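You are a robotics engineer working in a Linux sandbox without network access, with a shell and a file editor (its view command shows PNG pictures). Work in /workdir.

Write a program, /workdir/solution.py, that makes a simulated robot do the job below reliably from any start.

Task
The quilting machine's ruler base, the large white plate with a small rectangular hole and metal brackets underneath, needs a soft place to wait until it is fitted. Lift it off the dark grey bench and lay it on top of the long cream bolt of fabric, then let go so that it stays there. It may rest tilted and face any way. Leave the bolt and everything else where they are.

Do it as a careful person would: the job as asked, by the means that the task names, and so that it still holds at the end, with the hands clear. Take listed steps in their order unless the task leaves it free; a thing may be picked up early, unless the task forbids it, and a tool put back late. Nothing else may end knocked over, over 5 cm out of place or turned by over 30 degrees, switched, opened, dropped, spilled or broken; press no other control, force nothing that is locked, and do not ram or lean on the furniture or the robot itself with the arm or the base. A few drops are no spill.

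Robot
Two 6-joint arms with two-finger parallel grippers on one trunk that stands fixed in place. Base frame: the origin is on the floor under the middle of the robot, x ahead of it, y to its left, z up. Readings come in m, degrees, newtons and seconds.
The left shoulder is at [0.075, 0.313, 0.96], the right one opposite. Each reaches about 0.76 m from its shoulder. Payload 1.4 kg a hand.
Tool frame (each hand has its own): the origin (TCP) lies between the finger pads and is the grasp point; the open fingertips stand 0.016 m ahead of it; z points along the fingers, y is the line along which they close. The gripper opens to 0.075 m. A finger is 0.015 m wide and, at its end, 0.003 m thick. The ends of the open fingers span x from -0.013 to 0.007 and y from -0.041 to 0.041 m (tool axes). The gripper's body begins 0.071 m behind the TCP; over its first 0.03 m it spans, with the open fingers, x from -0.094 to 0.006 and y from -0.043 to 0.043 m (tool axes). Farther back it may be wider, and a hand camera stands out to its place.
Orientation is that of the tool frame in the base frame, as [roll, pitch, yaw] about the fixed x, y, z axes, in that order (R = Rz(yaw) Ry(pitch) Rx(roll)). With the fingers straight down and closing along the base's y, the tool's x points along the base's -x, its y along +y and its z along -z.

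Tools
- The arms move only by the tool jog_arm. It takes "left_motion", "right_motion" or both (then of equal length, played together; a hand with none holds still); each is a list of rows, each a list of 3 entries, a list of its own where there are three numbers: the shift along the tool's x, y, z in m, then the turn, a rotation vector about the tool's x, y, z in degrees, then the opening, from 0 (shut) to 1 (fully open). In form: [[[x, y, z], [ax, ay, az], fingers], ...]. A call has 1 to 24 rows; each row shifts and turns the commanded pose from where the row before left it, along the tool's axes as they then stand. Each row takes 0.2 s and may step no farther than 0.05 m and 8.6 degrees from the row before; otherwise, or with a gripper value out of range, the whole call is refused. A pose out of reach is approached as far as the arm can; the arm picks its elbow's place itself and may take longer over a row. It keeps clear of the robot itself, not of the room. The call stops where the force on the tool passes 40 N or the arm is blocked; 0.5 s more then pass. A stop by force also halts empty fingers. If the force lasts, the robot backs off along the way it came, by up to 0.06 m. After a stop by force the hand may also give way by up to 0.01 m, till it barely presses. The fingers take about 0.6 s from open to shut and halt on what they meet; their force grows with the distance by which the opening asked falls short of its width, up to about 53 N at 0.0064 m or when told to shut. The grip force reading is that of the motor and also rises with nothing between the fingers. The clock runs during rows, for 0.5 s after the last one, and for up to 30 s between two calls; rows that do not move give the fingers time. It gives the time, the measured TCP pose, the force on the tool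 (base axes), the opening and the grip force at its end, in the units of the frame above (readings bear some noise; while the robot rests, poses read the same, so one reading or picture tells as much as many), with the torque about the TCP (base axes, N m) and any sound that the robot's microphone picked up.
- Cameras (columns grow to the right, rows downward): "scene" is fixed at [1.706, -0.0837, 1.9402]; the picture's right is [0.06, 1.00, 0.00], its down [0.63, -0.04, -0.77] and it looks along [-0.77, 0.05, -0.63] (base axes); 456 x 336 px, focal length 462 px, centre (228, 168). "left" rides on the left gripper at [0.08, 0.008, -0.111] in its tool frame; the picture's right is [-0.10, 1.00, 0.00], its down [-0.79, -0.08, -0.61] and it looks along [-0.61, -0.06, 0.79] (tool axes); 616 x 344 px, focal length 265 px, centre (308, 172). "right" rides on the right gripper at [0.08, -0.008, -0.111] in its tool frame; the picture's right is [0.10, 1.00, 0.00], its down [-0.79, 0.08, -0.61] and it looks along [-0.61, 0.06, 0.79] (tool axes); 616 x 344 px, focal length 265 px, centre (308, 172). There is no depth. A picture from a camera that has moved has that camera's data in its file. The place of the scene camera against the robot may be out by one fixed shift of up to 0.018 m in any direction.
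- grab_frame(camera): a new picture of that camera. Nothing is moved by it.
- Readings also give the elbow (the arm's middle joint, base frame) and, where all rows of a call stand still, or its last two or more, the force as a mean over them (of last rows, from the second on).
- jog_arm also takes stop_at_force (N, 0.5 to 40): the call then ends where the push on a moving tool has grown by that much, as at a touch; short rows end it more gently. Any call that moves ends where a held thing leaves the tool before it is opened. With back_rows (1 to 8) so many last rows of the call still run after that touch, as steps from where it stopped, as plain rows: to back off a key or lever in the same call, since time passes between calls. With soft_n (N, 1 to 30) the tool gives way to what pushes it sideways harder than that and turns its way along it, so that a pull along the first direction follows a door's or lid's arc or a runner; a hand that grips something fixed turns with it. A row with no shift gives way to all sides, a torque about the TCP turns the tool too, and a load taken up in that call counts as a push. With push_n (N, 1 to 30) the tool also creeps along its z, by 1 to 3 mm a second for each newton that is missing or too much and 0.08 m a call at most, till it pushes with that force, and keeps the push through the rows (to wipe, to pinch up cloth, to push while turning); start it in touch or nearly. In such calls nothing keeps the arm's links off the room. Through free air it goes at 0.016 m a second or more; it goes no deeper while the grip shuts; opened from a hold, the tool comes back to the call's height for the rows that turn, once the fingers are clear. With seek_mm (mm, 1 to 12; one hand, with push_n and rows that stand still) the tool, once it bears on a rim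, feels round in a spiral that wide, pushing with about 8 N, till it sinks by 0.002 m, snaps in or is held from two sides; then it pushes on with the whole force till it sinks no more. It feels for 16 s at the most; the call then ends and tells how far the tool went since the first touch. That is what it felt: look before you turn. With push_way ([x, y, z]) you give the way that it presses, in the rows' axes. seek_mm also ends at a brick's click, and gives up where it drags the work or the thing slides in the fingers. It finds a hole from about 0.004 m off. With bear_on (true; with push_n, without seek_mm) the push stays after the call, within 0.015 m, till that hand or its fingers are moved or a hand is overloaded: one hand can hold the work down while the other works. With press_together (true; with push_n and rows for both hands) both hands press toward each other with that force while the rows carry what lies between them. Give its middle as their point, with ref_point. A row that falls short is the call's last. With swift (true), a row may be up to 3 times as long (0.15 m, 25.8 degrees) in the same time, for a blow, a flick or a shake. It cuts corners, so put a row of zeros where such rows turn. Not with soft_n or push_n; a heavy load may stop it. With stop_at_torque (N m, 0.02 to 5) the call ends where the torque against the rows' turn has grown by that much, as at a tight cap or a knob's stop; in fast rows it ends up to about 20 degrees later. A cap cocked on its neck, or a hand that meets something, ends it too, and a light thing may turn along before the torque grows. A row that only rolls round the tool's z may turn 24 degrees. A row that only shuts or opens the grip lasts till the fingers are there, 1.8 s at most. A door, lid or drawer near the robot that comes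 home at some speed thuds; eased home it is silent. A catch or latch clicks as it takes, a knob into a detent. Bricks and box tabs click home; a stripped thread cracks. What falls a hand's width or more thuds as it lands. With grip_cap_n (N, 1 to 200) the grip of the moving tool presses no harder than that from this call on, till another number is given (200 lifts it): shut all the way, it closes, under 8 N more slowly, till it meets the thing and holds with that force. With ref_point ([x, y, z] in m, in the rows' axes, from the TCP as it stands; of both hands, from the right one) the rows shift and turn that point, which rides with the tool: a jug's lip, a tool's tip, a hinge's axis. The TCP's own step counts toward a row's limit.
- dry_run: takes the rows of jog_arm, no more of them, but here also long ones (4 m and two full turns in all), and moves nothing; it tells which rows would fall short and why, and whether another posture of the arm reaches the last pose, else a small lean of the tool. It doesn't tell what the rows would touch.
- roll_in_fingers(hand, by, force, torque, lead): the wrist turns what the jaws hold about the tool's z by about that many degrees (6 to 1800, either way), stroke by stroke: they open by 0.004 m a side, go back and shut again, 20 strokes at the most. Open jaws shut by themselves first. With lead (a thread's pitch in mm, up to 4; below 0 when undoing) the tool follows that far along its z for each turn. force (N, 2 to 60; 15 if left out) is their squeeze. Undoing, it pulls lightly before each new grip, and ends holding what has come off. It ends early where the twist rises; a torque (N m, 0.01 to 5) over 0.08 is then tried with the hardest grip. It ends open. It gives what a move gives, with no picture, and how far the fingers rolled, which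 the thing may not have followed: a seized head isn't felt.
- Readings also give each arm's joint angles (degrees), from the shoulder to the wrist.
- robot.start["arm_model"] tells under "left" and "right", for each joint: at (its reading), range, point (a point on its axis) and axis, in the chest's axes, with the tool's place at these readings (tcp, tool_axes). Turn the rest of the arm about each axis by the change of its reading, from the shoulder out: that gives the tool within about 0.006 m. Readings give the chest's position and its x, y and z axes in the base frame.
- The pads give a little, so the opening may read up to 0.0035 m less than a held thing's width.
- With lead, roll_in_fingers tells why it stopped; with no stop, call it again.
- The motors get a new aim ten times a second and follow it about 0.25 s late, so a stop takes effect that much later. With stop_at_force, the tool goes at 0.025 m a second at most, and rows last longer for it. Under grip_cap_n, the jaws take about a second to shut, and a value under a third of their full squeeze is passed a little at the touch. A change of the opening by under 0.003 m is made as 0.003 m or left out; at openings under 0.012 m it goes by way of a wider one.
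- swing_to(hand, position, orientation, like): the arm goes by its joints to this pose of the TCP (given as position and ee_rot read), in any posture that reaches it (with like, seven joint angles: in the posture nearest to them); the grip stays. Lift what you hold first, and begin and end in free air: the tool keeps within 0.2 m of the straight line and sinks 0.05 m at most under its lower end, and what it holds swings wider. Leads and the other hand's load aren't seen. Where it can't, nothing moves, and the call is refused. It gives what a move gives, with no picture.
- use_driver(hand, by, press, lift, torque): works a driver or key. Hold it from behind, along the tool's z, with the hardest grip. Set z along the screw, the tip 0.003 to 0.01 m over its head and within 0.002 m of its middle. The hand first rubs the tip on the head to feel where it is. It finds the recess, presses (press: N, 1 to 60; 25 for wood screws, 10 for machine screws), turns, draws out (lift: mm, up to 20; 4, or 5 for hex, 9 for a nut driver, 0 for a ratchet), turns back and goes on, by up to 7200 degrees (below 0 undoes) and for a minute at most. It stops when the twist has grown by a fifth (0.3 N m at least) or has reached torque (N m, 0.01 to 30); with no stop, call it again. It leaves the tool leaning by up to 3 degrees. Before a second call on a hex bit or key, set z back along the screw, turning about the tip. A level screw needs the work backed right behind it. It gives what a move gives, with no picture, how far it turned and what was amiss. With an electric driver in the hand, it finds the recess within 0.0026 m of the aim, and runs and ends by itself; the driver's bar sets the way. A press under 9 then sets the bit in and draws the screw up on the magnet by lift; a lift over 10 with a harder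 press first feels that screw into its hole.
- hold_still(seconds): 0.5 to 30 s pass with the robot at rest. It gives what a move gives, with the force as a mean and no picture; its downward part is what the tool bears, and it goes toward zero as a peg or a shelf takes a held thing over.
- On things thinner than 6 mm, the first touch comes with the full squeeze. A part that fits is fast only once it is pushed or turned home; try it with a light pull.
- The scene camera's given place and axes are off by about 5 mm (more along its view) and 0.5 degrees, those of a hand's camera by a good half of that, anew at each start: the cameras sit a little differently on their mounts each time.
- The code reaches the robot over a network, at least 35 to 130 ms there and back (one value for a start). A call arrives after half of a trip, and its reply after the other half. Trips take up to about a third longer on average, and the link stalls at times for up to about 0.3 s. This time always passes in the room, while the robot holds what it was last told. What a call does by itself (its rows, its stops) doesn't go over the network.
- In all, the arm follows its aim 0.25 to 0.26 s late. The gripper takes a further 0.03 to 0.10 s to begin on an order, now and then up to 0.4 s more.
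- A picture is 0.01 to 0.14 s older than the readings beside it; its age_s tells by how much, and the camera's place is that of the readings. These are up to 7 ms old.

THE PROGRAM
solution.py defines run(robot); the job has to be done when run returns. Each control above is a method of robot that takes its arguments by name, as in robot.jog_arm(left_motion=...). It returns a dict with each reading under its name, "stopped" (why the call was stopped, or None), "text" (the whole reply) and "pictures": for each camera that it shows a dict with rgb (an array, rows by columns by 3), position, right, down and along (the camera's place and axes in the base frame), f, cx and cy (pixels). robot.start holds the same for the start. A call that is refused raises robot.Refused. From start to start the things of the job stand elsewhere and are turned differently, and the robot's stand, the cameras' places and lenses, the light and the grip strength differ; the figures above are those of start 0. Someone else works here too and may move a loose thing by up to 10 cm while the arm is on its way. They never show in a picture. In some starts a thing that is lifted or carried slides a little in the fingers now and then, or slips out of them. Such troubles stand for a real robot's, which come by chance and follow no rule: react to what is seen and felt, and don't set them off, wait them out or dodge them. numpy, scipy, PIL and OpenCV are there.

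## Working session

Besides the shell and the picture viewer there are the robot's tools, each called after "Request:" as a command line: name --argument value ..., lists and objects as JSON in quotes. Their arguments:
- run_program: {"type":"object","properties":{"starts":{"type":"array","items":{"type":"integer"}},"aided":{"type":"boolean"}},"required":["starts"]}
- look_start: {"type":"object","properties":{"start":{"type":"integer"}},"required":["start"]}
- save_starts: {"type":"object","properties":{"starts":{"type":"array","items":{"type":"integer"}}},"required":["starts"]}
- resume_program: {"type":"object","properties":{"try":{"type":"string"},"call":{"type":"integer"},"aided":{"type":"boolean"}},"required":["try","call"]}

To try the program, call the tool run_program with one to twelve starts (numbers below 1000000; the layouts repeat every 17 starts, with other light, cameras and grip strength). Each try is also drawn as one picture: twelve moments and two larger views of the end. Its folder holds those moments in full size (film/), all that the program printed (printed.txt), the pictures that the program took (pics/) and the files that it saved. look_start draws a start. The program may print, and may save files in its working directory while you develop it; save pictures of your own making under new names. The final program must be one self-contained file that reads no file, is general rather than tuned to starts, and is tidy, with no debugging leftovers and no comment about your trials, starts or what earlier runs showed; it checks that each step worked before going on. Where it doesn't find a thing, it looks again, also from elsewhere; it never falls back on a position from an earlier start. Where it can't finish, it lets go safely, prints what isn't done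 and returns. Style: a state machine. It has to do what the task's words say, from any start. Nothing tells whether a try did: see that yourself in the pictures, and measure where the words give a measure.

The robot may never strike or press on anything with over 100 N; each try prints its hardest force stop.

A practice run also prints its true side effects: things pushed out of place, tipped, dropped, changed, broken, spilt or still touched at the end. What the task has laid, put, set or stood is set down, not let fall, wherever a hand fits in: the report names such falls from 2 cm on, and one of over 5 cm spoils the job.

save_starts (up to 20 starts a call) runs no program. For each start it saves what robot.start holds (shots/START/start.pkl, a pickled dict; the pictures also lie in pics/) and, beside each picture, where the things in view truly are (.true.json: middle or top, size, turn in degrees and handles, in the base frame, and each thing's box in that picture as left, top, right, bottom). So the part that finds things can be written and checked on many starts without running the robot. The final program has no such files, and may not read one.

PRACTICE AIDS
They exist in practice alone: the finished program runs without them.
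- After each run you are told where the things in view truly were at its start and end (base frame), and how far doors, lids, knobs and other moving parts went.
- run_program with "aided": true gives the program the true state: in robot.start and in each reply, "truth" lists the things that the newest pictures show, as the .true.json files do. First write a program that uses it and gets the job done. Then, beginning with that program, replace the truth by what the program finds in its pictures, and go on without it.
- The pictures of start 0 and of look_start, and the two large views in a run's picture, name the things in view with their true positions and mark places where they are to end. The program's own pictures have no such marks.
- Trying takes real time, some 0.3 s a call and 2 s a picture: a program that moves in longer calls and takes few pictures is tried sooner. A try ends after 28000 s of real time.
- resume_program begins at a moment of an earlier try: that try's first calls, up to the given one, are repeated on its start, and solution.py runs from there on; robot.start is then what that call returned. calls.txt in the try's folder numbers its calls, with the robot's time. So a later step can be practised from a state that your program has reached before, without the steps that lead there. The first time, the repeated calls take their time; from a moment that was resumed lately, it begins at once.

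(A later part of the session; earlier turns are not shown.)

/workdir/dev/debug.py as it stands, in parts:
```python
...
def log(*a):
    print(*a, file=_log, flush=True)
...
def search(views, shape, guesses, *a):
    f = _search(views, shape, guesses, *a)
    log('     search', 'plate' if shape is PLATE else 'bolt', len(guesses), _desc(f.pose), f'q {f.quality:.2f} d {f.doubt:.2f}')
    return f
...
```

```bash
cd /workdir; cat > dev/brief.py <<'E'
import sys,re
for d in sys.argv[1:]:
    print('=====',d)
    for l in open(f'runs/{d}/log.txt'):
        l=l.rstrip()
        if l.startswith('      swing') or l.startswith('      jog'):
            m=re.search(r' w (\S+) (\S+) F \[(.*?)\](.*)',l);w,f=float(m[1]),float(m[2]);F=[float(x) for x in m[3].split(',')]
            if m[4].strip() or (l.startswith('      swing') and (not .0055<w<.0072 or f<35)) or (l.startswith('      jog') and max(map(abs,F))>12): print(re.sub(r' +',' ',l)[:230])
        else: print(re.sub(r'\| (ruler base|fabric bolt)','|',re.sub(r' +',' ',l))[:200])
E
python3 dev/brief.py 016_start7 016_start6
```

```text
===== 016_start7
survey t=0.0 cpu=0.6
 truth | [0.578, 0.213, 0.974] yaw 3.0 tilt 25 | [0.798, -0.216, 0.967] yaw 22.0 tilt 0
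 search plate 33540 [0.556 0.196 1.013] yaw 2.5 tilt 25.2 q 1.00 d 0.05
 search bolt 33540 [ 0.777 -0.216 0.945] yaw 22.4 tilt 0.0 q 0.75 d 0.21
 v1 look 1 | [0.557 0.195 1.013] yaw 2.5 tilt 25.2 q 1.00 d 0.05 | [ 0.778 -0.216 0.945] yaw 22.5 tilt 0.0 q 0.75 d 0.21
prepare t=0.0 cpu=1.6
 plan left bolt=True cost 3.92 grip [-0.14 0.047 -0.004] hd -15.0 droop 0.0 roll -0.0 along -0.08 skew -40 goal [ 0.716 -0.275 1.057] yaw -27.5 tilt 25.2
approach t=6.8 cpu=1.9
 truth | [0.578, 0.213, 0.974] yaw 3.0 tilt 25 | [0.798, -0.216, 0.967] yaw 22.0 tilt 0
 search bolt 33540 [ 0.777 -0.216 0.945] yaw 22.4 tilt 0.0 q 0.75 d 0.21
 v2 align q 0.78 [-0.002 -0.003 0.003] [ 2.3 -1.6 0.7]
 v3 look 2 | [0.562 0.195 1.013] yaw 2.7 tilt 25.2 q 1.38 d 0.04 | [ 0.782 -0.215 0.945] yaw 22.8 tilt 0.0 q 1.04 d 0.17
 v4 align q 0.41 [-0.007 0.003 -0.003] [-1. -2.7 -0.4]
take t=15.8 cpu=3.1
 truth | [0.578, 0.213, 0.974] yaw 3.0 tilt 25 | [0.798, -0.216, 0.967] yaw 22.0 tilt 0
 search bolt 33540 [ 0.783 -0.214 0.945] yaw 22.8 tilt 0.0 q 1.06 d 0.16
 v5 look 2 | [0.563 0.195 1.013] yaw 2.7 tilt 25.2 q 1.39 d 0.03 | [ 0.782 -0.215 0.945] yaw 22.8 tilt 0.0 q 1.05 d 0.16
 truth | [0.578, 0.213, 0.974] yaw 3.0 tilt 25 | [0.798, -0.216, 0.967] yaw 22.0 tilt 0
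 search bolt 33540 [ 0.781 -0.215 0.945] yaw 22.8 tilt 0.0 q 1.06 d 0.16
 v6 look 2 | [0.562 0.195 1.013] yaw 2.7 tilt 25.1 q 1.39 d 0.03 | [ 0.782 -0.215 0.945] yaw 22.8 tilt 0.0 q 1.05 d 0.16
lift t=26.8 cpu=5.3
carry t=36.0 cpu=5.3
 truth | [0.571, 0.214, 1.031] yaw 5.0 tilt 27 | [0.798, -0.216, 0.967] yaw 22.0 tilt 0
 search bolt 33540 [ 0.782 -0.215 0.945] yaw 22.8 tilt 0.0 q 1.06 d 0.16
 v7 look 2 | [0.561 0.196 1.069] yaw 4.9 tilt 27.2 q 1.37 d 0.05 | [ 0.783 -0.215 0.945] yaw 22.8 tilt 0.0 q 1.06 d 0.16
 plan left bolt=False cost 2.50 grip [-0.133 0.049 -0.003] hd -15.6 droop 2.5 roll -1.0 along -0.01 skew 83 goal [0.66 0.04 1.012] yaw 30.0 tilt 25.2
carry t=43.6 cpu=10.2
 truth | [0.575, 0.213, 1.056] yaw 4.0 tilt 25 | [0.798, -0.216, 0.967] yaw 22.0 tilt 0
 search bolt 33540 [ 0.783 -0.215 0.945] yaw 22.7 tilt 0.0 q 1.06 d 0.16
 v8 look 2 | [0.561 0.195 1.095] yaw 4.9 tilt 25.4 q 1.36 d 0.05 | [ 0.782 -0.215 0.945] yaw 22.7 tilt 0.0 q 1.05 d 0.16
 plan left bolt=False cost 1.54 grip [-0.133 0.05 -0.005] hd -15.4 droop 2.6 roll -1.0 along -0.01 skew 83 goal [0.66 0.04 1.012] yaw 30.0 tilt 25.2
carry t=69.2 cpu=15.3
 truth | [0.67, 0.063, 1.055] yaw 29.0 tilt 26 | [0.798, -0.216, 0.967] yaw 22.0 tilt 0
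 search bolt 33540 [ 0.781 -0.216 0.945] yaw 22.7 tilt 0.0 q 1.04 d 0.18
 v9 look 2 | [0.664 0.046 1.094] yaw 29.5 tilt 25.7 q 1.34 d 0.07 | [ 0.782 -0.216 0.945] yaw 22.7 tilt 0.0 q 1.04 d 0.18
 plan left bolt=True cost 3.76 grip [-0.139 0.046 -0.003] hd -15.1 droop 2.0 roll -0.0 along -0.08 skew -45 goal [ 0.721 -0.278 1.057] yaw -22.3 tilt 25.2
carry t=78.9 cpu=16.4
 truth | [0.719, -0.095, 1.051] yaw 3.0 tilt 25 | [0.798, -0.216, 0.967] yaw 22.0 tilt 0
 search bolt 33540 [ 0.782 -0.216 0.945] yaw 22.7 tilt 0.0 q 0.52 d 0.35
 v10 look 2 | [ 0.707 -0.113 1.091] yaw 3.9 tilt 25.6 q 1.32 d 0.09 | [ 0.782 -0.216 0.945] yaw 22.7 tilt 0.0 q 0.52 d 0.36
 plan left bolt=True cost 2.84 grip [-0.135 0.056 -0.004] hd -14.6 droop 2.6 roll 0.6 along -0.08 skew -45 goal [ 0.721 -0.278 1.057] yaw -22.3 tilt 25.2
carry t=94.7 cpu=17.5
 truth | [0.739, -0.267, 1.045] yaw -23.0 tilt 25 | [0.798, -0.216, 0.967] yaw 22.0 tilt 0
 search bolt 33540 [ 0.782 -0.217 0.945] yaw 22.4 tilt 0.0 q 0.41 d 0.38
 v11 look 2 | [ 0.72 -0.283 1.085] yaw -22.2 tilt 25.3 q 1.10 d 0.12 | [ 0.78 -0.217 0.945] yaw 22.4 tilt 0.0 q 0.40 d 0.39
 plan None
 TROUBLE the plate can't be brought to its goal in this grip
recover t=94.7 cpu=22.3
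let_go t=109.7 cpu=22.3
survey t=114.9 cpu=22.4
 truth | [0.743, -0.27, 1.017] yaw -24.0 tilt 25 | [0.798, -0.216, 0.966] yaw 22.0 tilt 0
 search bolt 33540 [ 0.783 -0.216 0.945] yaw 22.5 tilt 0.0 q 0.40 d 0.32
 v12 look 2 | [ 0.723 -0.287 1.057] yaw -23.3 tilt 25.1 q 1.20 d 0.08 | [ 0.783 -0.217 0.945] yaw 22.5 tilt 0.0 q 0.40 d 0.32
finish t=114.9 cpu=23.4
survey t=125.3 cpu=23.7
 truth | [0.743, -0.27, 1.017] yaw -24.0 tilt 25 | [0.798, -0.216, 0.966] yaw 22.0 tilt 0
 search bolt 33540 [ 0.783 -0.216 0.945] yaw 22.5 tilt 0.0 q 0.42 d 0.30
 v13 align q 0.55 [ 0. -0.002 0. ] [ 1.1 1. -2.6]
 v14 look 3 | [ 0.723 -0.286 1.056] yaw -23.5 tilt 25.1 q 1.46 d 0.17 | [ 0.785 -0.215 0.945] yaw 22.6 tilt 0.0 q 0.69 d 0.23
finish t=125.3 cpu=24.9
===== 016_start6
survey t=0.0 cpu=0.6
 truth | [0.578, 0.263, 0.974] yaw 3.0 tilt 25 | [0.688, -0.178, 0.967] yaw -99.0 tilt 0
 search plate 33540 [0.585 0.257 1.013] yaw 2.8 tilt 25.2 q 0.95 d 0.08
 search bolt 33540 [ 0.692 -0.167 0.945] yaw 81.3 tilt 0.0 q 0.91 d 0.06
 v1 look 1 | [0.584 0.257 1.013] yaw 2.8 tilt 25.2 q 0.95 d 0.08 | [ 0.692 -0.166 0.945] yaw 81.3 tilt 0.0 q 0.91 d 0.06
prepare t=0.0 cpu=1.6
 plan left bolt=True cost 0.64 grip [-0.136 0.09 -0.004] hd -35.0 droop 0.0 roll -0.0 along 0.00 skew 0 goal [ 0.692 -0.166 1.057] yaw -8.7 tilt 25.2
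approach t=8.3 cpu=2.3
 truth | [0.578, 0.263, 0.974] yaw 3.0 tilt 25 | [0.688, -0.178, 0.967] yaw -99.0 tilt 0
 v2 align q 0.80 [0.001 0.001 0.001] [ 1.7 0.5 -0.2]
 v3 look 2 | [0.584 0.256 1.013] yaw 2.7 tilt 25.2 q 1.34 d 0.10 | [ 0.692 -0.167 0.945] yaw 81.3 tilt 0.0 q 1.02 d 0.16
 v4 align q 0.44 [-0.005 0.011 0.002] [ 1.6 -1.5 2.5]
take t=15.5 cpu=3.1
 truth | [0.578, 0.263, 0.974] yaw 3.0 tilt 25 | [0.688, -0.178, 0.967] yaw -99.0 tilt 0
 v5 look 2 | [0.584 0.256 1.013] yaw 2.7 tilt 25.2 q 1.34 d 0.10 | [ 0.692 -0.167 0.945] yaw 81.3 tilt 0.1 q 1.08 d 0.11
 truth | [0.578, 0.263, 0.974] yaw 3.0 tilt 25 | [0.688, -0.178, 0.967] yaw -99.0 tilt 0
 v6 look 2 | [0.584 0.256 1.013] yaw 2.8 tilt 25.2 q 1.25 d 0.14 | [ 0.692 -0.167 0.945] yaw 81.3 tilt 0.1 q 1.07 d 0.12
lift t=24.0 cpu=3.4
 swing l t 28.1 q [-26.9 -5. 117.7 0.4 32.1 46.3] off [-0. -2.4 -2.5 -6.8 -4.1 1.3] e [ 0.003 0.007 -0.048] w 0.0201 4.3 F [0.3, 0.0, -9.2]
carry t=29.1 cpu=3.4
 truth | [0.575, 0.258, 1.018] yaw -2.0 tilt 29 | [0.688, -0.181, 0.967] yaw -98.0 tilt 0
 v7 look 2 | [0.582 0.25 1.055] yaw -1.6 tilt 29.0 q 1.32 d 0.10 | [ 0.693 -0.169 0.945] yaw 81.4 tilt 0.0 q 1.08 d 0.13
 plan left bolt=True cost 0.07 grip [-0.133 0.081 -0.003] hd -31.6 droop 3.5 roll -0.1 along 0.00 skew 0 goal [ 0.693 -0.169 1.057] yaw -8.6 tilt 25.2
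carry t=31.0 cpu=3.6
 truth | [0.577, 0.256, 1.051] yaw -1.0 tilt 25 | [0.688, -0.181, 0.967] yaw -98.0 tilt 0
 v8 look 2 | [0.583 0.249 1.09 ] yaw -1.5 tilt 25.8 q 1.26 d 0.11 | [ 0.693 -0.169 0.945] yaw 81.4 tilt 0.1 q 1.18 d 0.12
 plan left bolt=True cost 0.01 grip [-0.134 0.082 -0.006] hd -31.3 droop 3.2 roll 0.1 along 0.00 skew 0 goal [ 0.693 -0.169 1.057] yaw -8.6 tilt 25.2
carry t=37.1 cpu=3.8
 truth | [0.64, 0.143, 1.055] yaw -3.0 tilt 24 | [0.688, -0.181, 0.967] yaw -98.0 tilt 0
 search bolt 33540 [ 0.693 -0.169 0.945] yaw 81.5 tilt 0.0 q 0.91 d 0.15
 v9 look 2 | [0.645 0.137 1.093] yaw -3.1 tilt 24.3 q 1.30 d 0.07 | [ 0.693 -0.169 0.945] yaw 81.5 tilt 0.0 q 0.91 d 0.15
 plan left bolt=True cost 0.02 grip [-0.131 0.083 -0.007] hd -31.5 droop 3.2 roll -0.9 along 0.00 skew 0 goal [ 0.693 -0.169 1.057] yaw -8.5 tilt 25.2
carry t=43.4 cpu=5.0
 truth | [0.681, -0.003, 1.06] yaw -7.0 tilt 25 | [0.688, -0.181, 0.967] yaw -98.0 tilt 0
 v10 look 2 | [ 0.685 -0.009 1.097] yaw -6.2 tilt 24.9 q 1.33 d 0.07 | [ 0.693 -0.169 0.945] yaw 81.5 tilt 0.0 q 0.63 d 0.15
 plan left bolt=True cost 0.02 grip [-0.13 0.086 -0.008] hd -31.1 droop 3.2 roll -1.0 along 0.00 skew 0 goal [ 0.693 -0.169 1.057] yaw -8.5 tilt 25.2
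carry t=49.4 cpu=5.2
 truth | [0.689, -0.164, 1.055] yaw -9.0 tilt 25 | [0.688, -0.181, 0.967] yaw -98.0 tilt 0
 search bolt 33540 [ 0.696 -0.17 0.945] yaw 81.0 tilt 0.0 q 0.37 d 0.19
 v11 look 2 | [ 0.692 -0.17 1.091] yaw -8.3 tilt 25.3 q 1.23 d 0.08 | [ 0.696 -0.171 0.945] yaw 80.8 tilt 0.0 q 0.37 d 0.18
 plan left bolt=True cost 0.18 grip [-0.13 0.088 -0.007] hd -30.8 droop 3.7 roll -1.0 along 0.00 skew 0 goal [ 0.696 -0.171 1.057] yaw -9.2 tilt 25.2
set_down t=49.4 cpu=6.1
 truth | [0.683, -0.177, 1.019] yaw -15.0 tilt 25 | [0.688, -0.181, 0.967] yaw -98.0 tilt 0
 search bolt 33540 [ 0.695 -0.171 0.945] yaw 81.4 tilt 0.0 q 0.41 d 0.15
 v12 look 2 | [ 0.685 -0.183 1.054] yaw -14.4 tilt 26.1 q 1.22 d 0.08 | [ 0.695 -0.171 0.945] yaw 81.3 tilt 0.0 q 0.42 d 0.14
let_go t=58.6 cpu=7.1
survey t=64.5 cpu=7.1
 truth | [0.684, -0.177, 1.017] yaw -15.0 tilt 25 | [0.688, -0.181, 0.966] yaw -98.0 tilt 0
 search bolt 33540 [ 0.695 -0.172 0.945] yaw 81.3 tilt 0.0 q 0.42 d 0.17
 v13 look 2 | [ 0.686 -0.183 1.052] yaw -14.4 tilt 26.1 q 1.32 d 0.03 | [ 0.695 -0.171 0.945] yaw 81.3 tilt 0.0 q 0.42 d 0.17
finish t=64.5 cpu=8.0
survey t=73.6 cpu=8.3
 truth | [0.684, -0.177, 1.017] yaw -15.0 tilt 25 | [0.688, -0.181, 0.966] yaw -98.0 tilt 0
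 search bolt 33540 [ 0.695 -0.172 0.945] yaw 81.3 tilt 0.0 q 0.42 d 0.17
 v14 align q 0.87 [-0.001 0.001 0.001] [-0.3 -1.2 -2.1]
 v15 look 3 | [ 0.685 -0.185 1.055] yaw -15.1 tilt 25.3 q 1.72 d 0.07 | [ 0.694 -0.17 0.945] yaw 81.5 tilt 0.0 q 0.69 d 0.19
finish t=73.6 cpu=9.4
```

View /workdir/runs/016_start7/film.png

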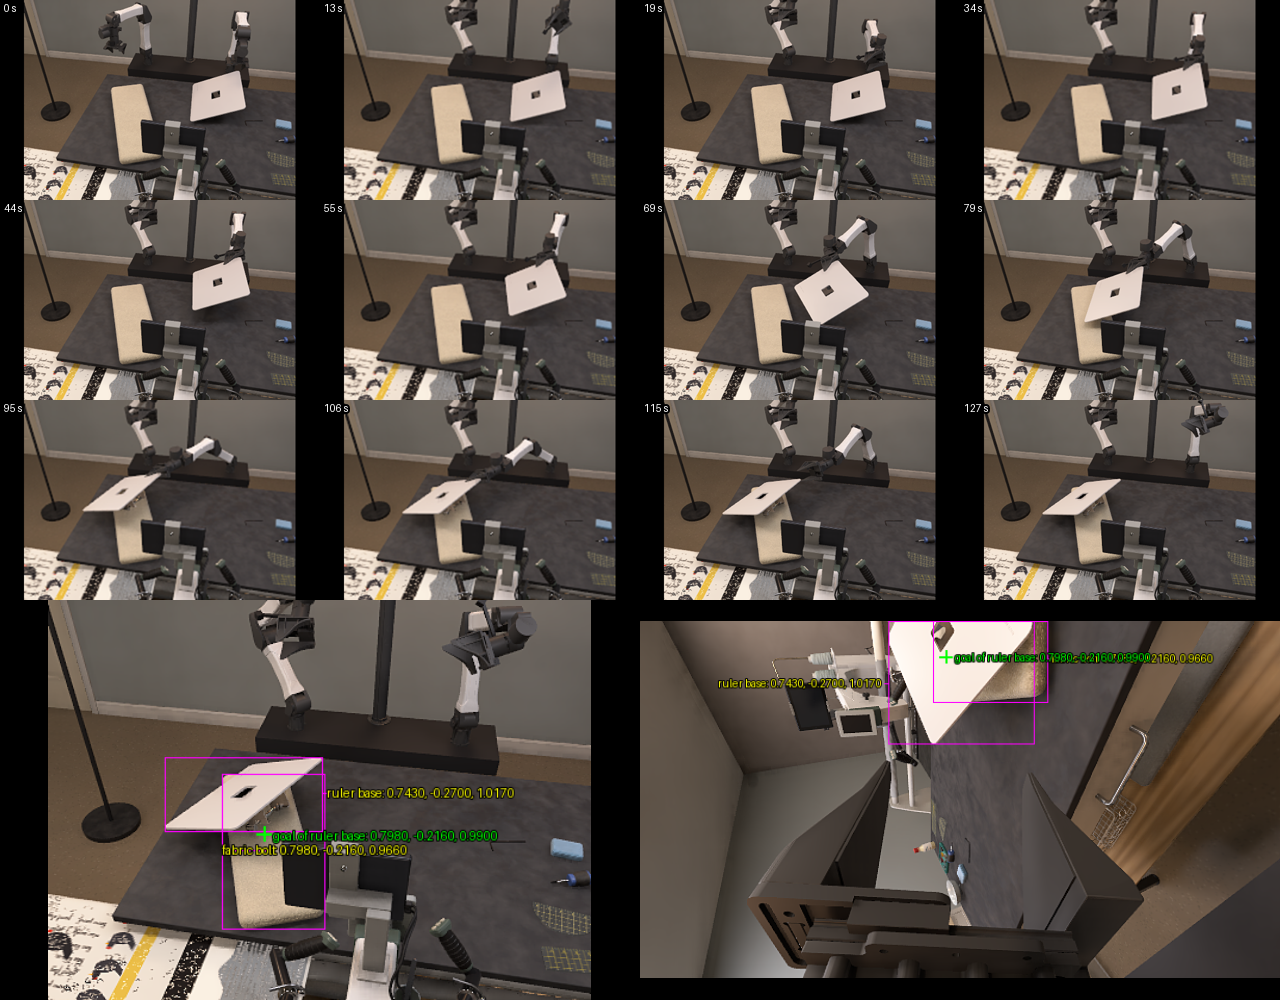

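```bash
cd /workdir && ls dev runs && cat dev/build.sh && cat dev/p1_geom.py dev/p2_plan.py
```

```text
dev:
base.py
brief.py
build.sh
debug.py
exp1.py
exp2.py
kin0.py
m0.png
m1.png
mont.py
p1_geom.py
p2_plan.py
p3_old.py
p3_see.py
p4_run.py
pnp0.py
s.png
sheet.py
t1.py
tplan.py
tsee.py

runs:
002_start2
003_start2
004_start2
005_start2
006_start2
007_start2
011_start2
012_start2
013_start2
014_start2
015_start2
016_start0
016_start1
016_start3
016_start4
016_start5
016_start6
016_start7
016_start8
#!/bin/sh
cd /workdir
cat dev/p1_geom.py dev/p2_plan.py dev/p3_see.py dev/p4_run.py > solution.py
[ "$1" = final ] || cat dev/debug.py >> solution.py
python3 -c "import ast;ast.parse(open('solution.py').read())"
"""Lift the ruler base off the bench and lay it on the bolt of fabric.

The plate stands tilted on its low edge and on the clamp rod under its middle.
One hand takes it by the rim, carries it low and sets it down in the same
attitude, sloping along the bolt, so that rod and low edge both lie on cloth.
"""
import copy
import itertools
from collections import namedtuple

import cv2
import numpy as np
from scipy.spatial.transform import Rotation

# The things (m, degrees). Plate frame: origin in the middle of the top face,
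# x along the long side, y toward the edge that stands high, z out of the top.
BENCH_Z = 0.945
BENCH_FRONT = 0.395
BOLT_HALF = np.array([0.28, 0.095])
BOLT_HEIGHT = 0.045
BOLT_TOP = BENCH_Z + BOLT_HEIGHT
PLATE_HALF = np.array([0.175, 0.1425])
PLATE_THICK = 0.008
PLATE_ROUND = 0.015
HOLE_HALF = np.array([0.032, 0.025])
PLATE_WEIGHT = 10.0
REST_TILT = 25.2
REST_HEIGHT = 0.0675
MASS_CENTRE = np.array([0.0, 0.005, -0.01])
BRACKET_MID, BRACKET_HALF = np.array([-0.005, 0.03, -0.045]), np.array([0.06, 0.058, 0.04])
ROD_ENDS = np.array([[-0.055, 0.03, -0.086], [0.05, 0.03, -0.086]])

# The arms. Joint vectors leave out the third, fixed joint of the readings.
HANDS = ("left", "right")
SIDE = {"left": 1.0, "right": -1.0}
JOINT_LOW = np.array([-148.0, -88.0, 14.0, -88.0, 2.0, -118.0])
JOINT_HIGH = np.array([173.0, 118.0, 175.0, 88.0, 178.0, 118.0])
STIFFNESS = np.array([80.0, 80.0, 80.0, 11.0, 11.0, 11.0])
UPPER_ARM, FOREARM, WRIST_LINK = 0.264, np.array([0.245, 0.0, 0.06]), 0.074
WRIST_TO_TCP = np.array([0.044, 0.0, 0.1663])
FLANGE_TO_TOOL = np.array([[0.0, 0.0, 1.0], [0.0, 1.0, 0.0], [-1.0, 0.0, 0.0]])
FULL_WIDTH = 0.075


# ---------------------------------------------------------------- geometry

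def turn(axis, degrees):
    """Rotation matrices about axis 0, 1 or 2, for one angle or an array of them."""
    a = np.radians(np.asarray(degrees, float))
    i, j = (axis + 1) % 3, (axis + 2) % 3
    R = np.zeros(a.shape + (3, 3))
    R[..., axis, axis] = 1.0
    R[..., i, i] = R[..., j, j] = np.cos(a)
    R[..., j, i], R[..., i, j] = np.sin(a), -np.sin(a)
    return R


def pose(R, p):
    R, p = np.asarray(R, float), np.asarray(p, float)
    T = np.zeros(np.broadcast_shapes(R.shape[:-2], p.shape[:-1]) + (4, 4))
    T[..., :3, :3], T[..., :3, 3], T[..., 3, 3] = R, p, 1.0
    return T


def shift(x, y, z):
    return pose(np.eye(3), np.stack(np.broadcast_arrays(x, y, z), -1))


def inverse(T):
    Rt = np.swapaxes(T[..., :3, :3], -1, -2)
    return pose(Rt, -(Rt @ T[..., :3, 3:])[..., 0])


def carry_points(T, points):
    return points @ np.swapaxes(T[..., :3, :3], -1, -2) + T[..., None, :3, 3]


def nudged(T, step):
    """T moved by step[:3] and turned about its own origin by step[3:] (base axes, radians)."""
    return pose(Rotation.from_rotvec(step[..., 3:]).as_matrix() @ T[:3, :3], T[:3, 3] + step[..., :3])


def difference(T, T0):
    """The step that nudges T0 into T."""
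    return np.r_[T[:3, 3] - T0[:3, 3], Rotation.from_matrix(T[:3, :3] @ T0[:3, :3].T).as_rotvec()]


def apart(T, T0):
    """Distance (m) and angle (degrees) between two poses."""
    d = difference(T, T0)
    return np.linalg.norm(d[:3]), np.degrees(np.linalg.norm(d[3:]))


def grid(*axes):
    """Every combination of the values, one flat array for each axis."""
    return [a.ravel() for a in np.meshgrid(*axes)]


def wrap(degrees):
    return (degrees + 180.0) % 360.0 - 180.0


def heading(T):
    return np.degrees(np.arctan2(T[..., 1, 0], T[..., 0, 0]))


def tilt(T):
    return np.degrees(np.arccos(np.clip(T[..., 2, 2], -1, 1)))


def box_gap(points, half):
    """Signed distance of points from a box about the origin."""
    d = np.abs(points) - half
    return np.linalg.norm(np.maximum(d, 0), axis=-1) + np.minimum(d.max(-1), 0)


def segment_gap(points, a, b):
    t = np.clip(((points - a) * (b - a)).sum(-1) / ((b - a) ** 2).sum(-1), 0, 1)
    return np.linalg.norm(points - a - t[..., None] * (b - a), axis=-1)


def rim_gap(xy):
    """Signed distance from the plate's outline, in its plane."""
    return box_gap(xy, PLATE_HALF - PLATE_ROUND) - PLATE_ROUND


def resting(x, y, yaw, surface):
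    """Pose of the plate as it stands on a level surface."""
    return pose(turn(2, yaw) @ turn(0, REST_TILT), np.stack(np.broadcast_arrays(x, y, surface + REST_HEIGHT), -1))


def plate_hull():
    """Points on the plate's underside and on the bracket that may touch something."""
    xs, ys = np.linspace(-1, 1, 7) * (PLATE_HALF[0] - 0.004), np.linspace(-1, 1, 6) * (PLATE_HALF[1] - 0.002)
    under = [[x, y, -PLATE_THICK] for x in xs for y in ys]
    tabs = [[x, 0.085, -0.062] for x in (-0.04, 0.04)]
    return np.vstack([under, tabs, ROD_ENDS, ROD_ENDS.mean(0)])


PLATE_HULL = plate_hull()


# -------------------------------------------------------------- kinematics

def arm_base(hand):
    return np.array([0.06, 0.3 * SIDE[hand], 0.96])


def forward(hand, q):
    """Tool pose, and a point on and the axis of each joint, for joint vectors q."""
    q, s = np.asarray(q, float), SIDE[hand]
    R1 = turn(2, -s * q[..., 0])
    R2 = R1 @ turn(1, q[..., 1])
    R3 = R2 @ turn(1, q[..., 2] - 90)
    R4 = R3 @ turn(1, q[..., 3])
    R5 = R4 @ turn(2, s * (q[..., 4] - 90))
    R = R5 @ turn(0, -s * q[..., 5]) @ FLANGE_TO_TOOL
    shoulder = arm_base(hand) + 0.02 * R1[..., 0]
    elbow = shoulder + UPPER_ARM * R2[..., 2]
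    bend = elbow + R3 @ FOREARM
    wrist = bend + WRIST_LINK * R4[..., 0]
    points = np.stack([shoulder - 0.02 * R1[..., 0], shoulder, elbow, bend, wrist, wrist], -2)
    axes = np.stack([-s * R1[..., 2], R1[..., 1], R1[..., 1], R1[..., 1], s * R4[..., 2], -s * R5[..., 0]], -2)
    return pose(R, wrist + R @ WRIST_TO_TCP), points, axes


def joints_for(hand, T):
    """Joint vectors that give the tool poses T; nan where a pose is too far."""
    s, R = SIDE[hand], T[..., :3, :3]
    w = T[..., :3, 3] - R @ WRIST_TO_TCP - arm_base(hand)
    azimuth = np.degrees(np.arctan2(w[..., 1], w[..., 0]))
    M = turn(2, -azimuth) @ R @ FLANGE_TO_TOOL.T
    pitch = np.arctan2(-M[..., 2, 0], M[..., 0, 0])
    r = np.hypot(w[..., 0], w[..., 1]) - 0.02 - WRIST_LINK * np.cos(pitch)
    z = w[..., 2] + WRIST_LINK * np.sin(pitch)
    d, fore = np.hypot(r, z), np.linalg.norm(FOREARM)
    with np.errstate(invalid="ignore"):
        shoulder = np.arctan2(r, z) - np.arccos((d * d + UPPER_ARM ** 2 - fore ** 2) / (2 * d * UPPER_ARM))
        elbow = np.arccos((d * d - UPPER_ARM ** 2 - fore ** 2) / (2 * fore * UPPER_ARM))
    elbow = elbow + np.arctan2(FOREARM[2], FOREARM[0])
    return np.stack([-s * azimuth, np.degrees(shoulder), np.degrees(elbow),
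                     wrap(np.degrees(pitch - shoulder - elbow) + 90),
                     90 + s * np.degrees(np.arcsin(np.clip(M[..., 1, 0], -1, 1))),
                     -s * np.degrees(np.arctan2(-M[..., 1, 2], M[..., 1, 1]))], -1)


def joint_room(q):
    """Degrees to the nearest joint limit; very negative where there is no solution."""
    return np.nan_to_num(np.minimum(q - JOINT_LOW, JOINT_HIGH - q).min(-1), nan=-90.0)


def sag(hand, q, grip):
    """Degrees by which the soft joints give under the plate; grip is the tool's pose on the plate."""
    T, points, axes = forward(hand, q)
    centre = carry_points(T @ inverse(grip), MASS_CENTRE[None])
    torque = (np.cross(centre - points, [0, 0, -PLATE_WEIGHT]) * axes).sum(-1)
    return np.degrees(torque / STIFFNESS)


# Balls (x, y, z, radius in the tool frame) that cover a hand behind its fingers.
HAND_BALLS = np.array(
    [[x, y, -0.086, 0.018] for x in (-0.078, -0.044, -0.01) for y in (-0.03, 0.03)]
    + [[-0.044, 0, z, 0.038] for z in (-0.125, -0.165)]
    + [[0.035, 0, -0.12, 0.018], [0.085, 0, -0.115, 0.026]])


def finger_balls(width):
    side = [[-0.003, 0.002, 0.012, 0.005], [-0.01, 0.005, -0.02, 0.01], [-0.025, 0.012, -0.055, 0.016]]
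    return np.array([[x, s * (width / 2 + y), z, r] for x, y, z, r in side for s in (-1, 1)])


def arm_balls(hand, q, width):
    """Centres and radii of balls that cover fingers (the first six), hand, wrist and forearm."""
    T, points, axes = forward(hand, q)
    balls = np.vstack([finger_balls(width), HAND_BALLS])
    elbow, bend, wrist = points[..., 2, :], points[..., 3, :], points[..., 4, :]
    links = [wrist + 0.055 * SIDE[hand] * axes[..., 4, :], bend] + [elbow + t * (bend - elbow) for t in (0, 0.33, 0.66)]
    centres = np.concatenate([carry_points(T, balls[:, :3]), np.stack(links, -2)], -2)
    return centres, np.r_[balls[:, 3], 0.035, 0.045, 0.045, 0.035, 0.035]


def whole_arm(hand, q):
    """The balls of an arm with open fingers, closed up along the forearm and down to the shoulder."""
    centres, radii = arm_balls(hand, q, FULL_WIDTH)
    shoulder, elbow, bend = np.moveaxis(forward(hand, q)[1][..., 1:4, :], -2, 0)
    more = [elbow + t * (end - elbow) for end in (shoulder, bend) for t in (0.17, 0.33, 0.5, 0.67, 0.83)]
    return np.concatenate([centres, np.stack(more, -2)], -2), np.r_[radii, [0.04] * len(more)]


def balls_gap(centres, radii, others, other_radii):
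    """Least distance between each set of balls and one other set."""
    squares = (centres ** 2).sum(-1)[..., None] + (others ** 2).sum(-1) - 2 * centres @ others.T
    return (np.sqrt(np.maximum(squares, 0)) - radii[:, None] - other_radii).min((-1, -2))


def bolt_gap(points, bolt):
    local = carry_points(inverse(bolt), points) - [0, 0, BOLT_HEIGHT / 2]
    return box_gap(local, np.r_[BOLT_HALF, BOLT_HEIGHT / 2])


def plate_gap(points, plate):
    local = carry_points(inverse(plate), points)
    sheet = np.hypot(np.maximum(rim_gap(local[..., :2]), 0), local[..., 2] + PLATE_THICK / 2) - PLATE_THICK / 2
    return np.minimum(sheet, box_gap(local - BRACKET_MID, BRACKET_HALF))


def trunk_gap(points):
    """Distance from the trunk's beam and post, and from the arms' feet."""
    gaps = [box_gap(points - [0.04, 0, 0.87], [0.1, 0.42, 0.05]),
            np.hypot(points[..., 0], points[..., 1]) - 0.035]
    gaps += [segment_gap(points, arm_base(h) - [0, 0, 0.05], arm_base(h)) - 0.055 for h in HANDS]
    return np.min(gaps, 0)


def room_gap(hand, q, bolt, width):
    """Least distance of the arm from the bench, the bolt, the trunk and its own upper arm."""
    centres, radii = arm_balls(hand, q, width)
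    gap = np.minimum(centres[..., 2] - BENCH_Z, trunk_gap(centres))
    if bolt is not None:
        gap = np.minimum(gap, bolt_gap(centres, bolt))
    points = forward(hand, q)[1]
    own = segment_gap(centres[..., :-3, :], points[..., 1:2, :], points[..., 2:3, :]) - 0.04 - radii[:-3]
    return np.nan_to_num(np.minimum((gap - radii).min(-1), own.min(-1)), nan=-1.0)


# ---------------------------------------------------------------- planning

OPEN_WIDTH = 0.06
BACK_OFF = 0.10
LOOK_HEIGHT = 0.09
CARRY_CLEARANCE = 0.035

Plan = namedtuple("Plan", "cost hand grip goal on_bolt")


def make_grips():
    """Tool poses on the plate: fingers flat on its faces, pushed in deep, aimed near its centre of mass."""
    grips, costs = [], []
    reach = np.arange(0.24, 0.06, -0.002)
    pad = np.array([[x, 0, z] for x, z in ((0.006, 0.016), (-0.013, 0.016), (0.004, -0.03), (-0.022, -0.03))])
    for direction, aside, up in itertools.product(range(-180, 180, 5), (-0.024, -0.012, 0, 0.012, 0.024), (1, -1)):
        z = turn(2, direction)[:, 0]
        y = np.array([0.0, 0.0, up])
        x = np.cross(y, z)
        middle = np.r_[MASS_CENTRE[:2], -PLATE_THICK / 2] + (aside + 0.008) * x
        T = pose(np.stack([x, y, z], 1), middle - reach[:, None] * z)
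        body = rim_gap(carry_points(T, HAND_BALLS[:, :3])[..., :2]) - HAND_BALLS[:, 3]
        pads = carry_points(T, pad)[..., :2]
        free = (body.min(1) > 0.012) & (box_gap(pads - BRACKET_MID[:2], BRACKET_HALF[:2]).min(1) > 0.018)
        deepest = np.argmin(free) - 1
        cover = -rim_gap(pads[deepest]).max()
        if deepest >= 0 and cover > 0.002:
            grips.append(T[deepest])
            costs.append(8 * reach[deepest] + 15 * abs(aside) + 60 * max(0.014 - cover, 0))
    return np.array(grips), np.array(costs) - min(costs)


GRIPS, GRIP_COSTS = make_grips()


def shortfall(value, wanted, least):
    """0 where value is as wanted, 1 where it is the least that will do, infinite below that."""
    return np.where(value < least, np.inf, (np.maximum(wanted - value, 0) / (wanted - least)) ** 2)


def posture_cost(hand, T, bolt, grip=None):
    """How badly the arm fits at the tool poses T; with a grip, as it bears the plate there."""
    q = joints_for(hand, T)
    room, cost = joint_room(q), np.full(q.shape[:-1], np.inf)
    ok = room > 2
    if ok.any():
        q, room = q[ok], room[ok]
        gap = room_gap(hand, q, bolt, OPEN_WIDTH if grip is None else PLATE_THICK)
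        straight = q[..., 2] - JOINT_LOW[2]
        if grip is not None:
            grip = np.broadcast_to(grip, T.shape)[ok]
            room = np.minimum(room, joint_room(q - sag(hand, q, grip)))
            gap = np.minimum(gap, trunk_gap(carry_points(T[ok] @ inverse(grip), PLATE_HULL)).min(-1) - 0.02)
        cost[ok] = shortfall(room, 14, 4) + shortfall(straight, 45, 18) + shortfall(gap, 0.04, 0.008)
    return cost


def lookout(T, plate):
    """Where the hand stands to look at the plate before it takes it at T."""
    return pose(np.eye(3), LOOK_HEIGHT * plate[..., :3, 2]) @ T @ shift(0, 0, -BACK_OFF)


def bolt_goals(bolt):
    """Poses of the plate on the bolt, with a cost for lying askew or far from the middle."""
    end, skew, along = grid((0, 180), np.arange(-50, 51, 5), np.arange(-0.16, 0.161, 0.02))
    rod_along, foot_along = along - 0.063, along + 0.126 / np.cos(np.radians(np.minimum(np.abs(skew), 40)))
    fits = (rod_along > -BOLT_HALF[0] + 0.075) & (foot_along < BOLT_HALF[0] - 0.03)
    frame = bolt @ pose(turn(2, end), np.zeros(3))
    goals = frame @ resting(along, -best_offset(skew), 90 - skew, BOLT_HEIGHT)
    return goals[fits], (1.5 * (np.abs(skew) / 45) ** 3 + (along / 0.12) ** 2)[fits]


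def best_offset(skew):
    """How far the bolt's axis should pass beside the plate's middle to bear rod and low edge alike."""
    return 0.048 * np.sin(np.radians(skew))


def bench_goals(plate, bolt):
    """Poses of the plate on the free bench between where it is and the bolt."""
    x, y, yaw = grid(np.arange(0.46, 0.72, 0.04), np.arange(-0.2, 0.3, 0.04), np.arange(-90, 91, 15))
    goals = resting(x, y, yaw, BENCH_Z)
    hull = carry_points(goals, PLATE_HULL)
    feet = np.where(hull[..., 2] < BENCH_Z + 0.01, hull[..., 0], np.inf).min(-1)
    between = (y > bolt[1, 3]) & (y < max(plate[1, 3], 0.2))
    return goals[between & (bolt_gap(hull, bolt).min(-1) > 0.03) & (feet > BENCH_FRONT + 0.02)]


def carry_path(hand, start, goal, count):
    """Plate poses from start to goal that sweep round the arm's base."""
    t = np.linspace(0, 1, count)
    base = arm_base(hand)
    a, b = start[:3, 3] - base, goal[:3, 3] - base
    azimuth = np.degrees([np.arctan2(a[1], a[0]), np.arctan2(b[1], b[0])])
    first, last = (inverse(pose(turn(2, z), base)) @ T for z, T in zip(azimuth, (start, goal)))
    spin = wrap(heading(last) - heading(first))
    lean = difference(last, pose(turn(2, spin), np.zeros(3)) @ first)[3:]
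    R = turn(2, (t - 1) * spin) @ Rotation.from_rotvec(t[:, None] * lean).as_matrix() @ turn(2, spin) @ first[:3, :3]
    local = pose(R, first[:3, 3] + t[:, None] * (last[:3, 3] - first[:3, 3]))
    return pose(turn(2, azimuth[0] + t * (azimuth[1] - azimuth[0])), base) @ local


def aloft(plate):
    """The plate's pose raised or lowered to just clear the top of the bolt."""
    lowest = carry_points(plate, PLATE_HULL)[..., 2].min(-1)
    return shift(0, 0, BOLT_TOP + CARRY_CLEARANCE - lowest) @ plate


def pick_costs(hand, plate, bolt, grips):
    T = plate @ grips
    return np.max([posture_cost(hand, T, bolt), posture_cost(hand, T @ shift(0, 0, -BACK_OFF), bolt),
                   posture_cost(hand, lookout(T, plate), bolt), posture_cost(hand, aloft(plate) @ grips, bolt, grips)], 0)


def place_costs(hand, goals, bolt, grips):
    T = goals @ grips
    return np.max([posture_cost(hand, T, bolt), posture_cost(hand, T @ shift(0, 0, -BACK_OFF), bolt),
                   posture_cost(hand, aloft(goals) @ grips, bolt, grips)], 0)


def best_move(hand, plate, bolt, grips, grip_costs, goals, goal_costs, on_bolt):
    """The cheapest pair of grip and goal between which the hand can carry the plate, or None."""
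    if len(grips) == 0 or len(goals) == 0:
        return None
    costs = grip_costs[:, None] + goal_costs + place_costs(hand, goals[None], bolt, grips[:, None])
    for flat in np.argsort(costs, axis=None)[:60]:
        i, j = np.unravel_index(flat, costs.shape)
        if not np.isfinite(costs[i, j]):
            break
        path = carry_path(hand, aloft(plate), aloft(goals[j]), 14)
        if np.isfinite(posture_cost(hand, path @ grips[i], bolt, grips[i])).all():
            return Plan(float(costs[i, j]), hand, grips[i], goals[j], on_bolt)
    return None


def usable_grips(plate, bolt):
    """For each hand, the grips with which it can lift the plate, and their costs."""
    costs = {hand: GRIP_COSTS + pick_costs(hand, plate, bolt, GRIPS) for hand in HANDS}
    return {hand: (GRIPS[np.isfinite(c)], c[np.isfinite(c)]) for hand, c in costs.items() if np.isfinite(c).any()}


def relay_goals(plate, bolt):
    """Places on the bench from which a hand, with a new grip, can reach the bolt, and their costs."""
    finals, final_costs = bolt_goals(bolt)
    goals = bench_goals(plate, bolt)
    onward = np.full(len(goals), np.inf)
    for hand in HANDS:
        costs = GRIP_COSTS + (final_costs + place_costs(hand, finals[None], bolt, GRIPS[:, None])).min(1)
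        ok = np.isfinite(costs)
        picks = costs[ok] + pick_costs(hand, goals[:, None], bolt, GRIPS[ok][None])
        onward = np.minimum(onward, picks.min(1, initial=np.inf))
    return goals[np.isfinite(onward)], onward[np.isfinite(onward)]


def make_plan(plate, bolt, choices, old_goal=None):
    """The best move onto the bolt, else to a better place on the bench; it leans to the old goal. Or None."""
    for on_bolt in (True, False) if choices else ():
        goals, costs = bolt_goals(bolt) if on_bolt else relay_goals(plate, bolt)
        if old_goal is not None:
            costs = costs + np.minimum(np.abs((goals - old_goal) * [3, 3, 3, 20]).sum((1, 2)), 1.0)
        plans = [best_move(hand, plate, bolt, *choices[hand], goals, costs, on_bolt) for hand in choices]
        if any(plans):
            return min(filter(None, plans), key=lambda plan: plan.cost)
    return None


def levelled(plate):
    """The plate as it would stand on the bench where it is."""
    return resting(*plate[:2, 3], heading(plate), BENCH_Z)


def straight_down(plate, bolt):
    """Where the plate meets the bench or the bolt when it is lowered in its resting attitude."""
    plate = levelled(plate)
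    hull = carry_points(plate, PLATE_HULL)
    over_bolt = box_gap(carry_points(inverse(bolt), hull)[:, :2], BOLT_HALF) < 0
    return shift(0, 0, -(hull[:, 2] - np.where(over_bolt, BOLT_TOP, BENCH_Z)).min()) @ plate


def lies_on_bolt(plate, bolt):
    """Whether the bolt alone bears the plate: its middle is over the cloth and all of it is off the bench."""
    middle = carry_points(inverse(bolt) @ plate, MASS_CENTRE[None])[0]
    lowest = carry_points(plate, PLATE_HULL)[:, 2].min()
    return box_gap(middle[:2], BOLT_HALF) < -0.01 and BENCH_Z + 0.015 < lowest < BOLT_TOP + 0.02


def travel_gaps(hand, q, plate, bolt, other_arm):
    """Least distance of the empty arm from all that is known. Low flight over the bench counts as near."""
    centres, radii = arm_balls(hand, q, FULL_WIDTH)
    clutter = box_gap(centres - [0.75, 0, BENCH_Z], np.array([0.39, 1.0, 0.13])) - radii
    gaps = [room_gap(hand, q, bolt, FULL_WIDTH), np.maximum(clutter.min(-1), 0.03),
            balls_gap(centres, radii, *other_arm) - 0.03,
            np.linalg.norm((forward(hand, q)[1][..., 4, :] - arm_base(hand))[..., :2], axis=-1) - 0.06]
    if plate is not None:
        gaps.append((plate_gap(centres, plate) - radii).min(-1))
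    return np.min(gaps, 0)


def route(start, goal, gaps):
    """Corners of a way through joint space that keeps gaps(q) wide, or None."""
    rng = np.random.default_rng(0)
    least = min(gaps(start), gaps(goal), 0.025) - 0.005
    best = np.linspace(start, goal, 4)
    t = np.linspace(0, 1, 14, endpoint=False)[:, None]
    for spread in (30, 30, 15, 8):
        corners = np.repeat(best[None], 80, 0)
        noise = rng.normal(size=(80, 2, 6)) * np.linspace(0, spread, 80)[:, None, None]
        corners[:, 1:3] = np.clip(corners[:, 1:3] + noise, JOINT_LOW + 4, JOINT_HIGH - 4)
        legs = np.diff(corners, axis=1)
        gap = gaps(corners[:, :-1, None] + t * legs[:, :, None])
        nearness = (np.maximum(0.07 - gap, 0) / 0.03) ** 2
        cost = (np.linalg.norm(legs, axis=-1) * (1 + 2 * nearness.mean(-1))).sum(-1)
        k = np.argmin(cost + 1e5 * np.maximum(least - gap.min((1, 2)), 0))
        best, narrowest = corners[k], gap[k].min()
    return best if narrowest >= least else None


def watch_postures(hand, target):
    """Joint vectors that hold the hand high up on its own side, with the target showing above its fingers."""
    x, y, z, roll = grid(np.arange(0.25, 0.56, 0.1), SIDE[hand] * np.arange(0.2, 0.61, 0.1),
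                         np.arange(1.24, 1.5, 0.08), np.arange(0, 360, 20))
    dx, dy, dz = (target - np.c_[x, y, z]).T
    azimuth, polar = np.degrees([np.arctan2(dy, dx), np.arctan2(np.hypot(dx, dy), dz)])
    q = joints_for(hand, pose(turn(2, azimuth) @ turn(1, polar) @ turn(2, roll) @ turn(1, 20), np.c_[x, y, z]))
    q = q[joint_room(q) > 8]
    return q[(q[:, 2] > 30) & (room_gap(hand, q, None, FULL_WIDTH) > 0.04)]
```

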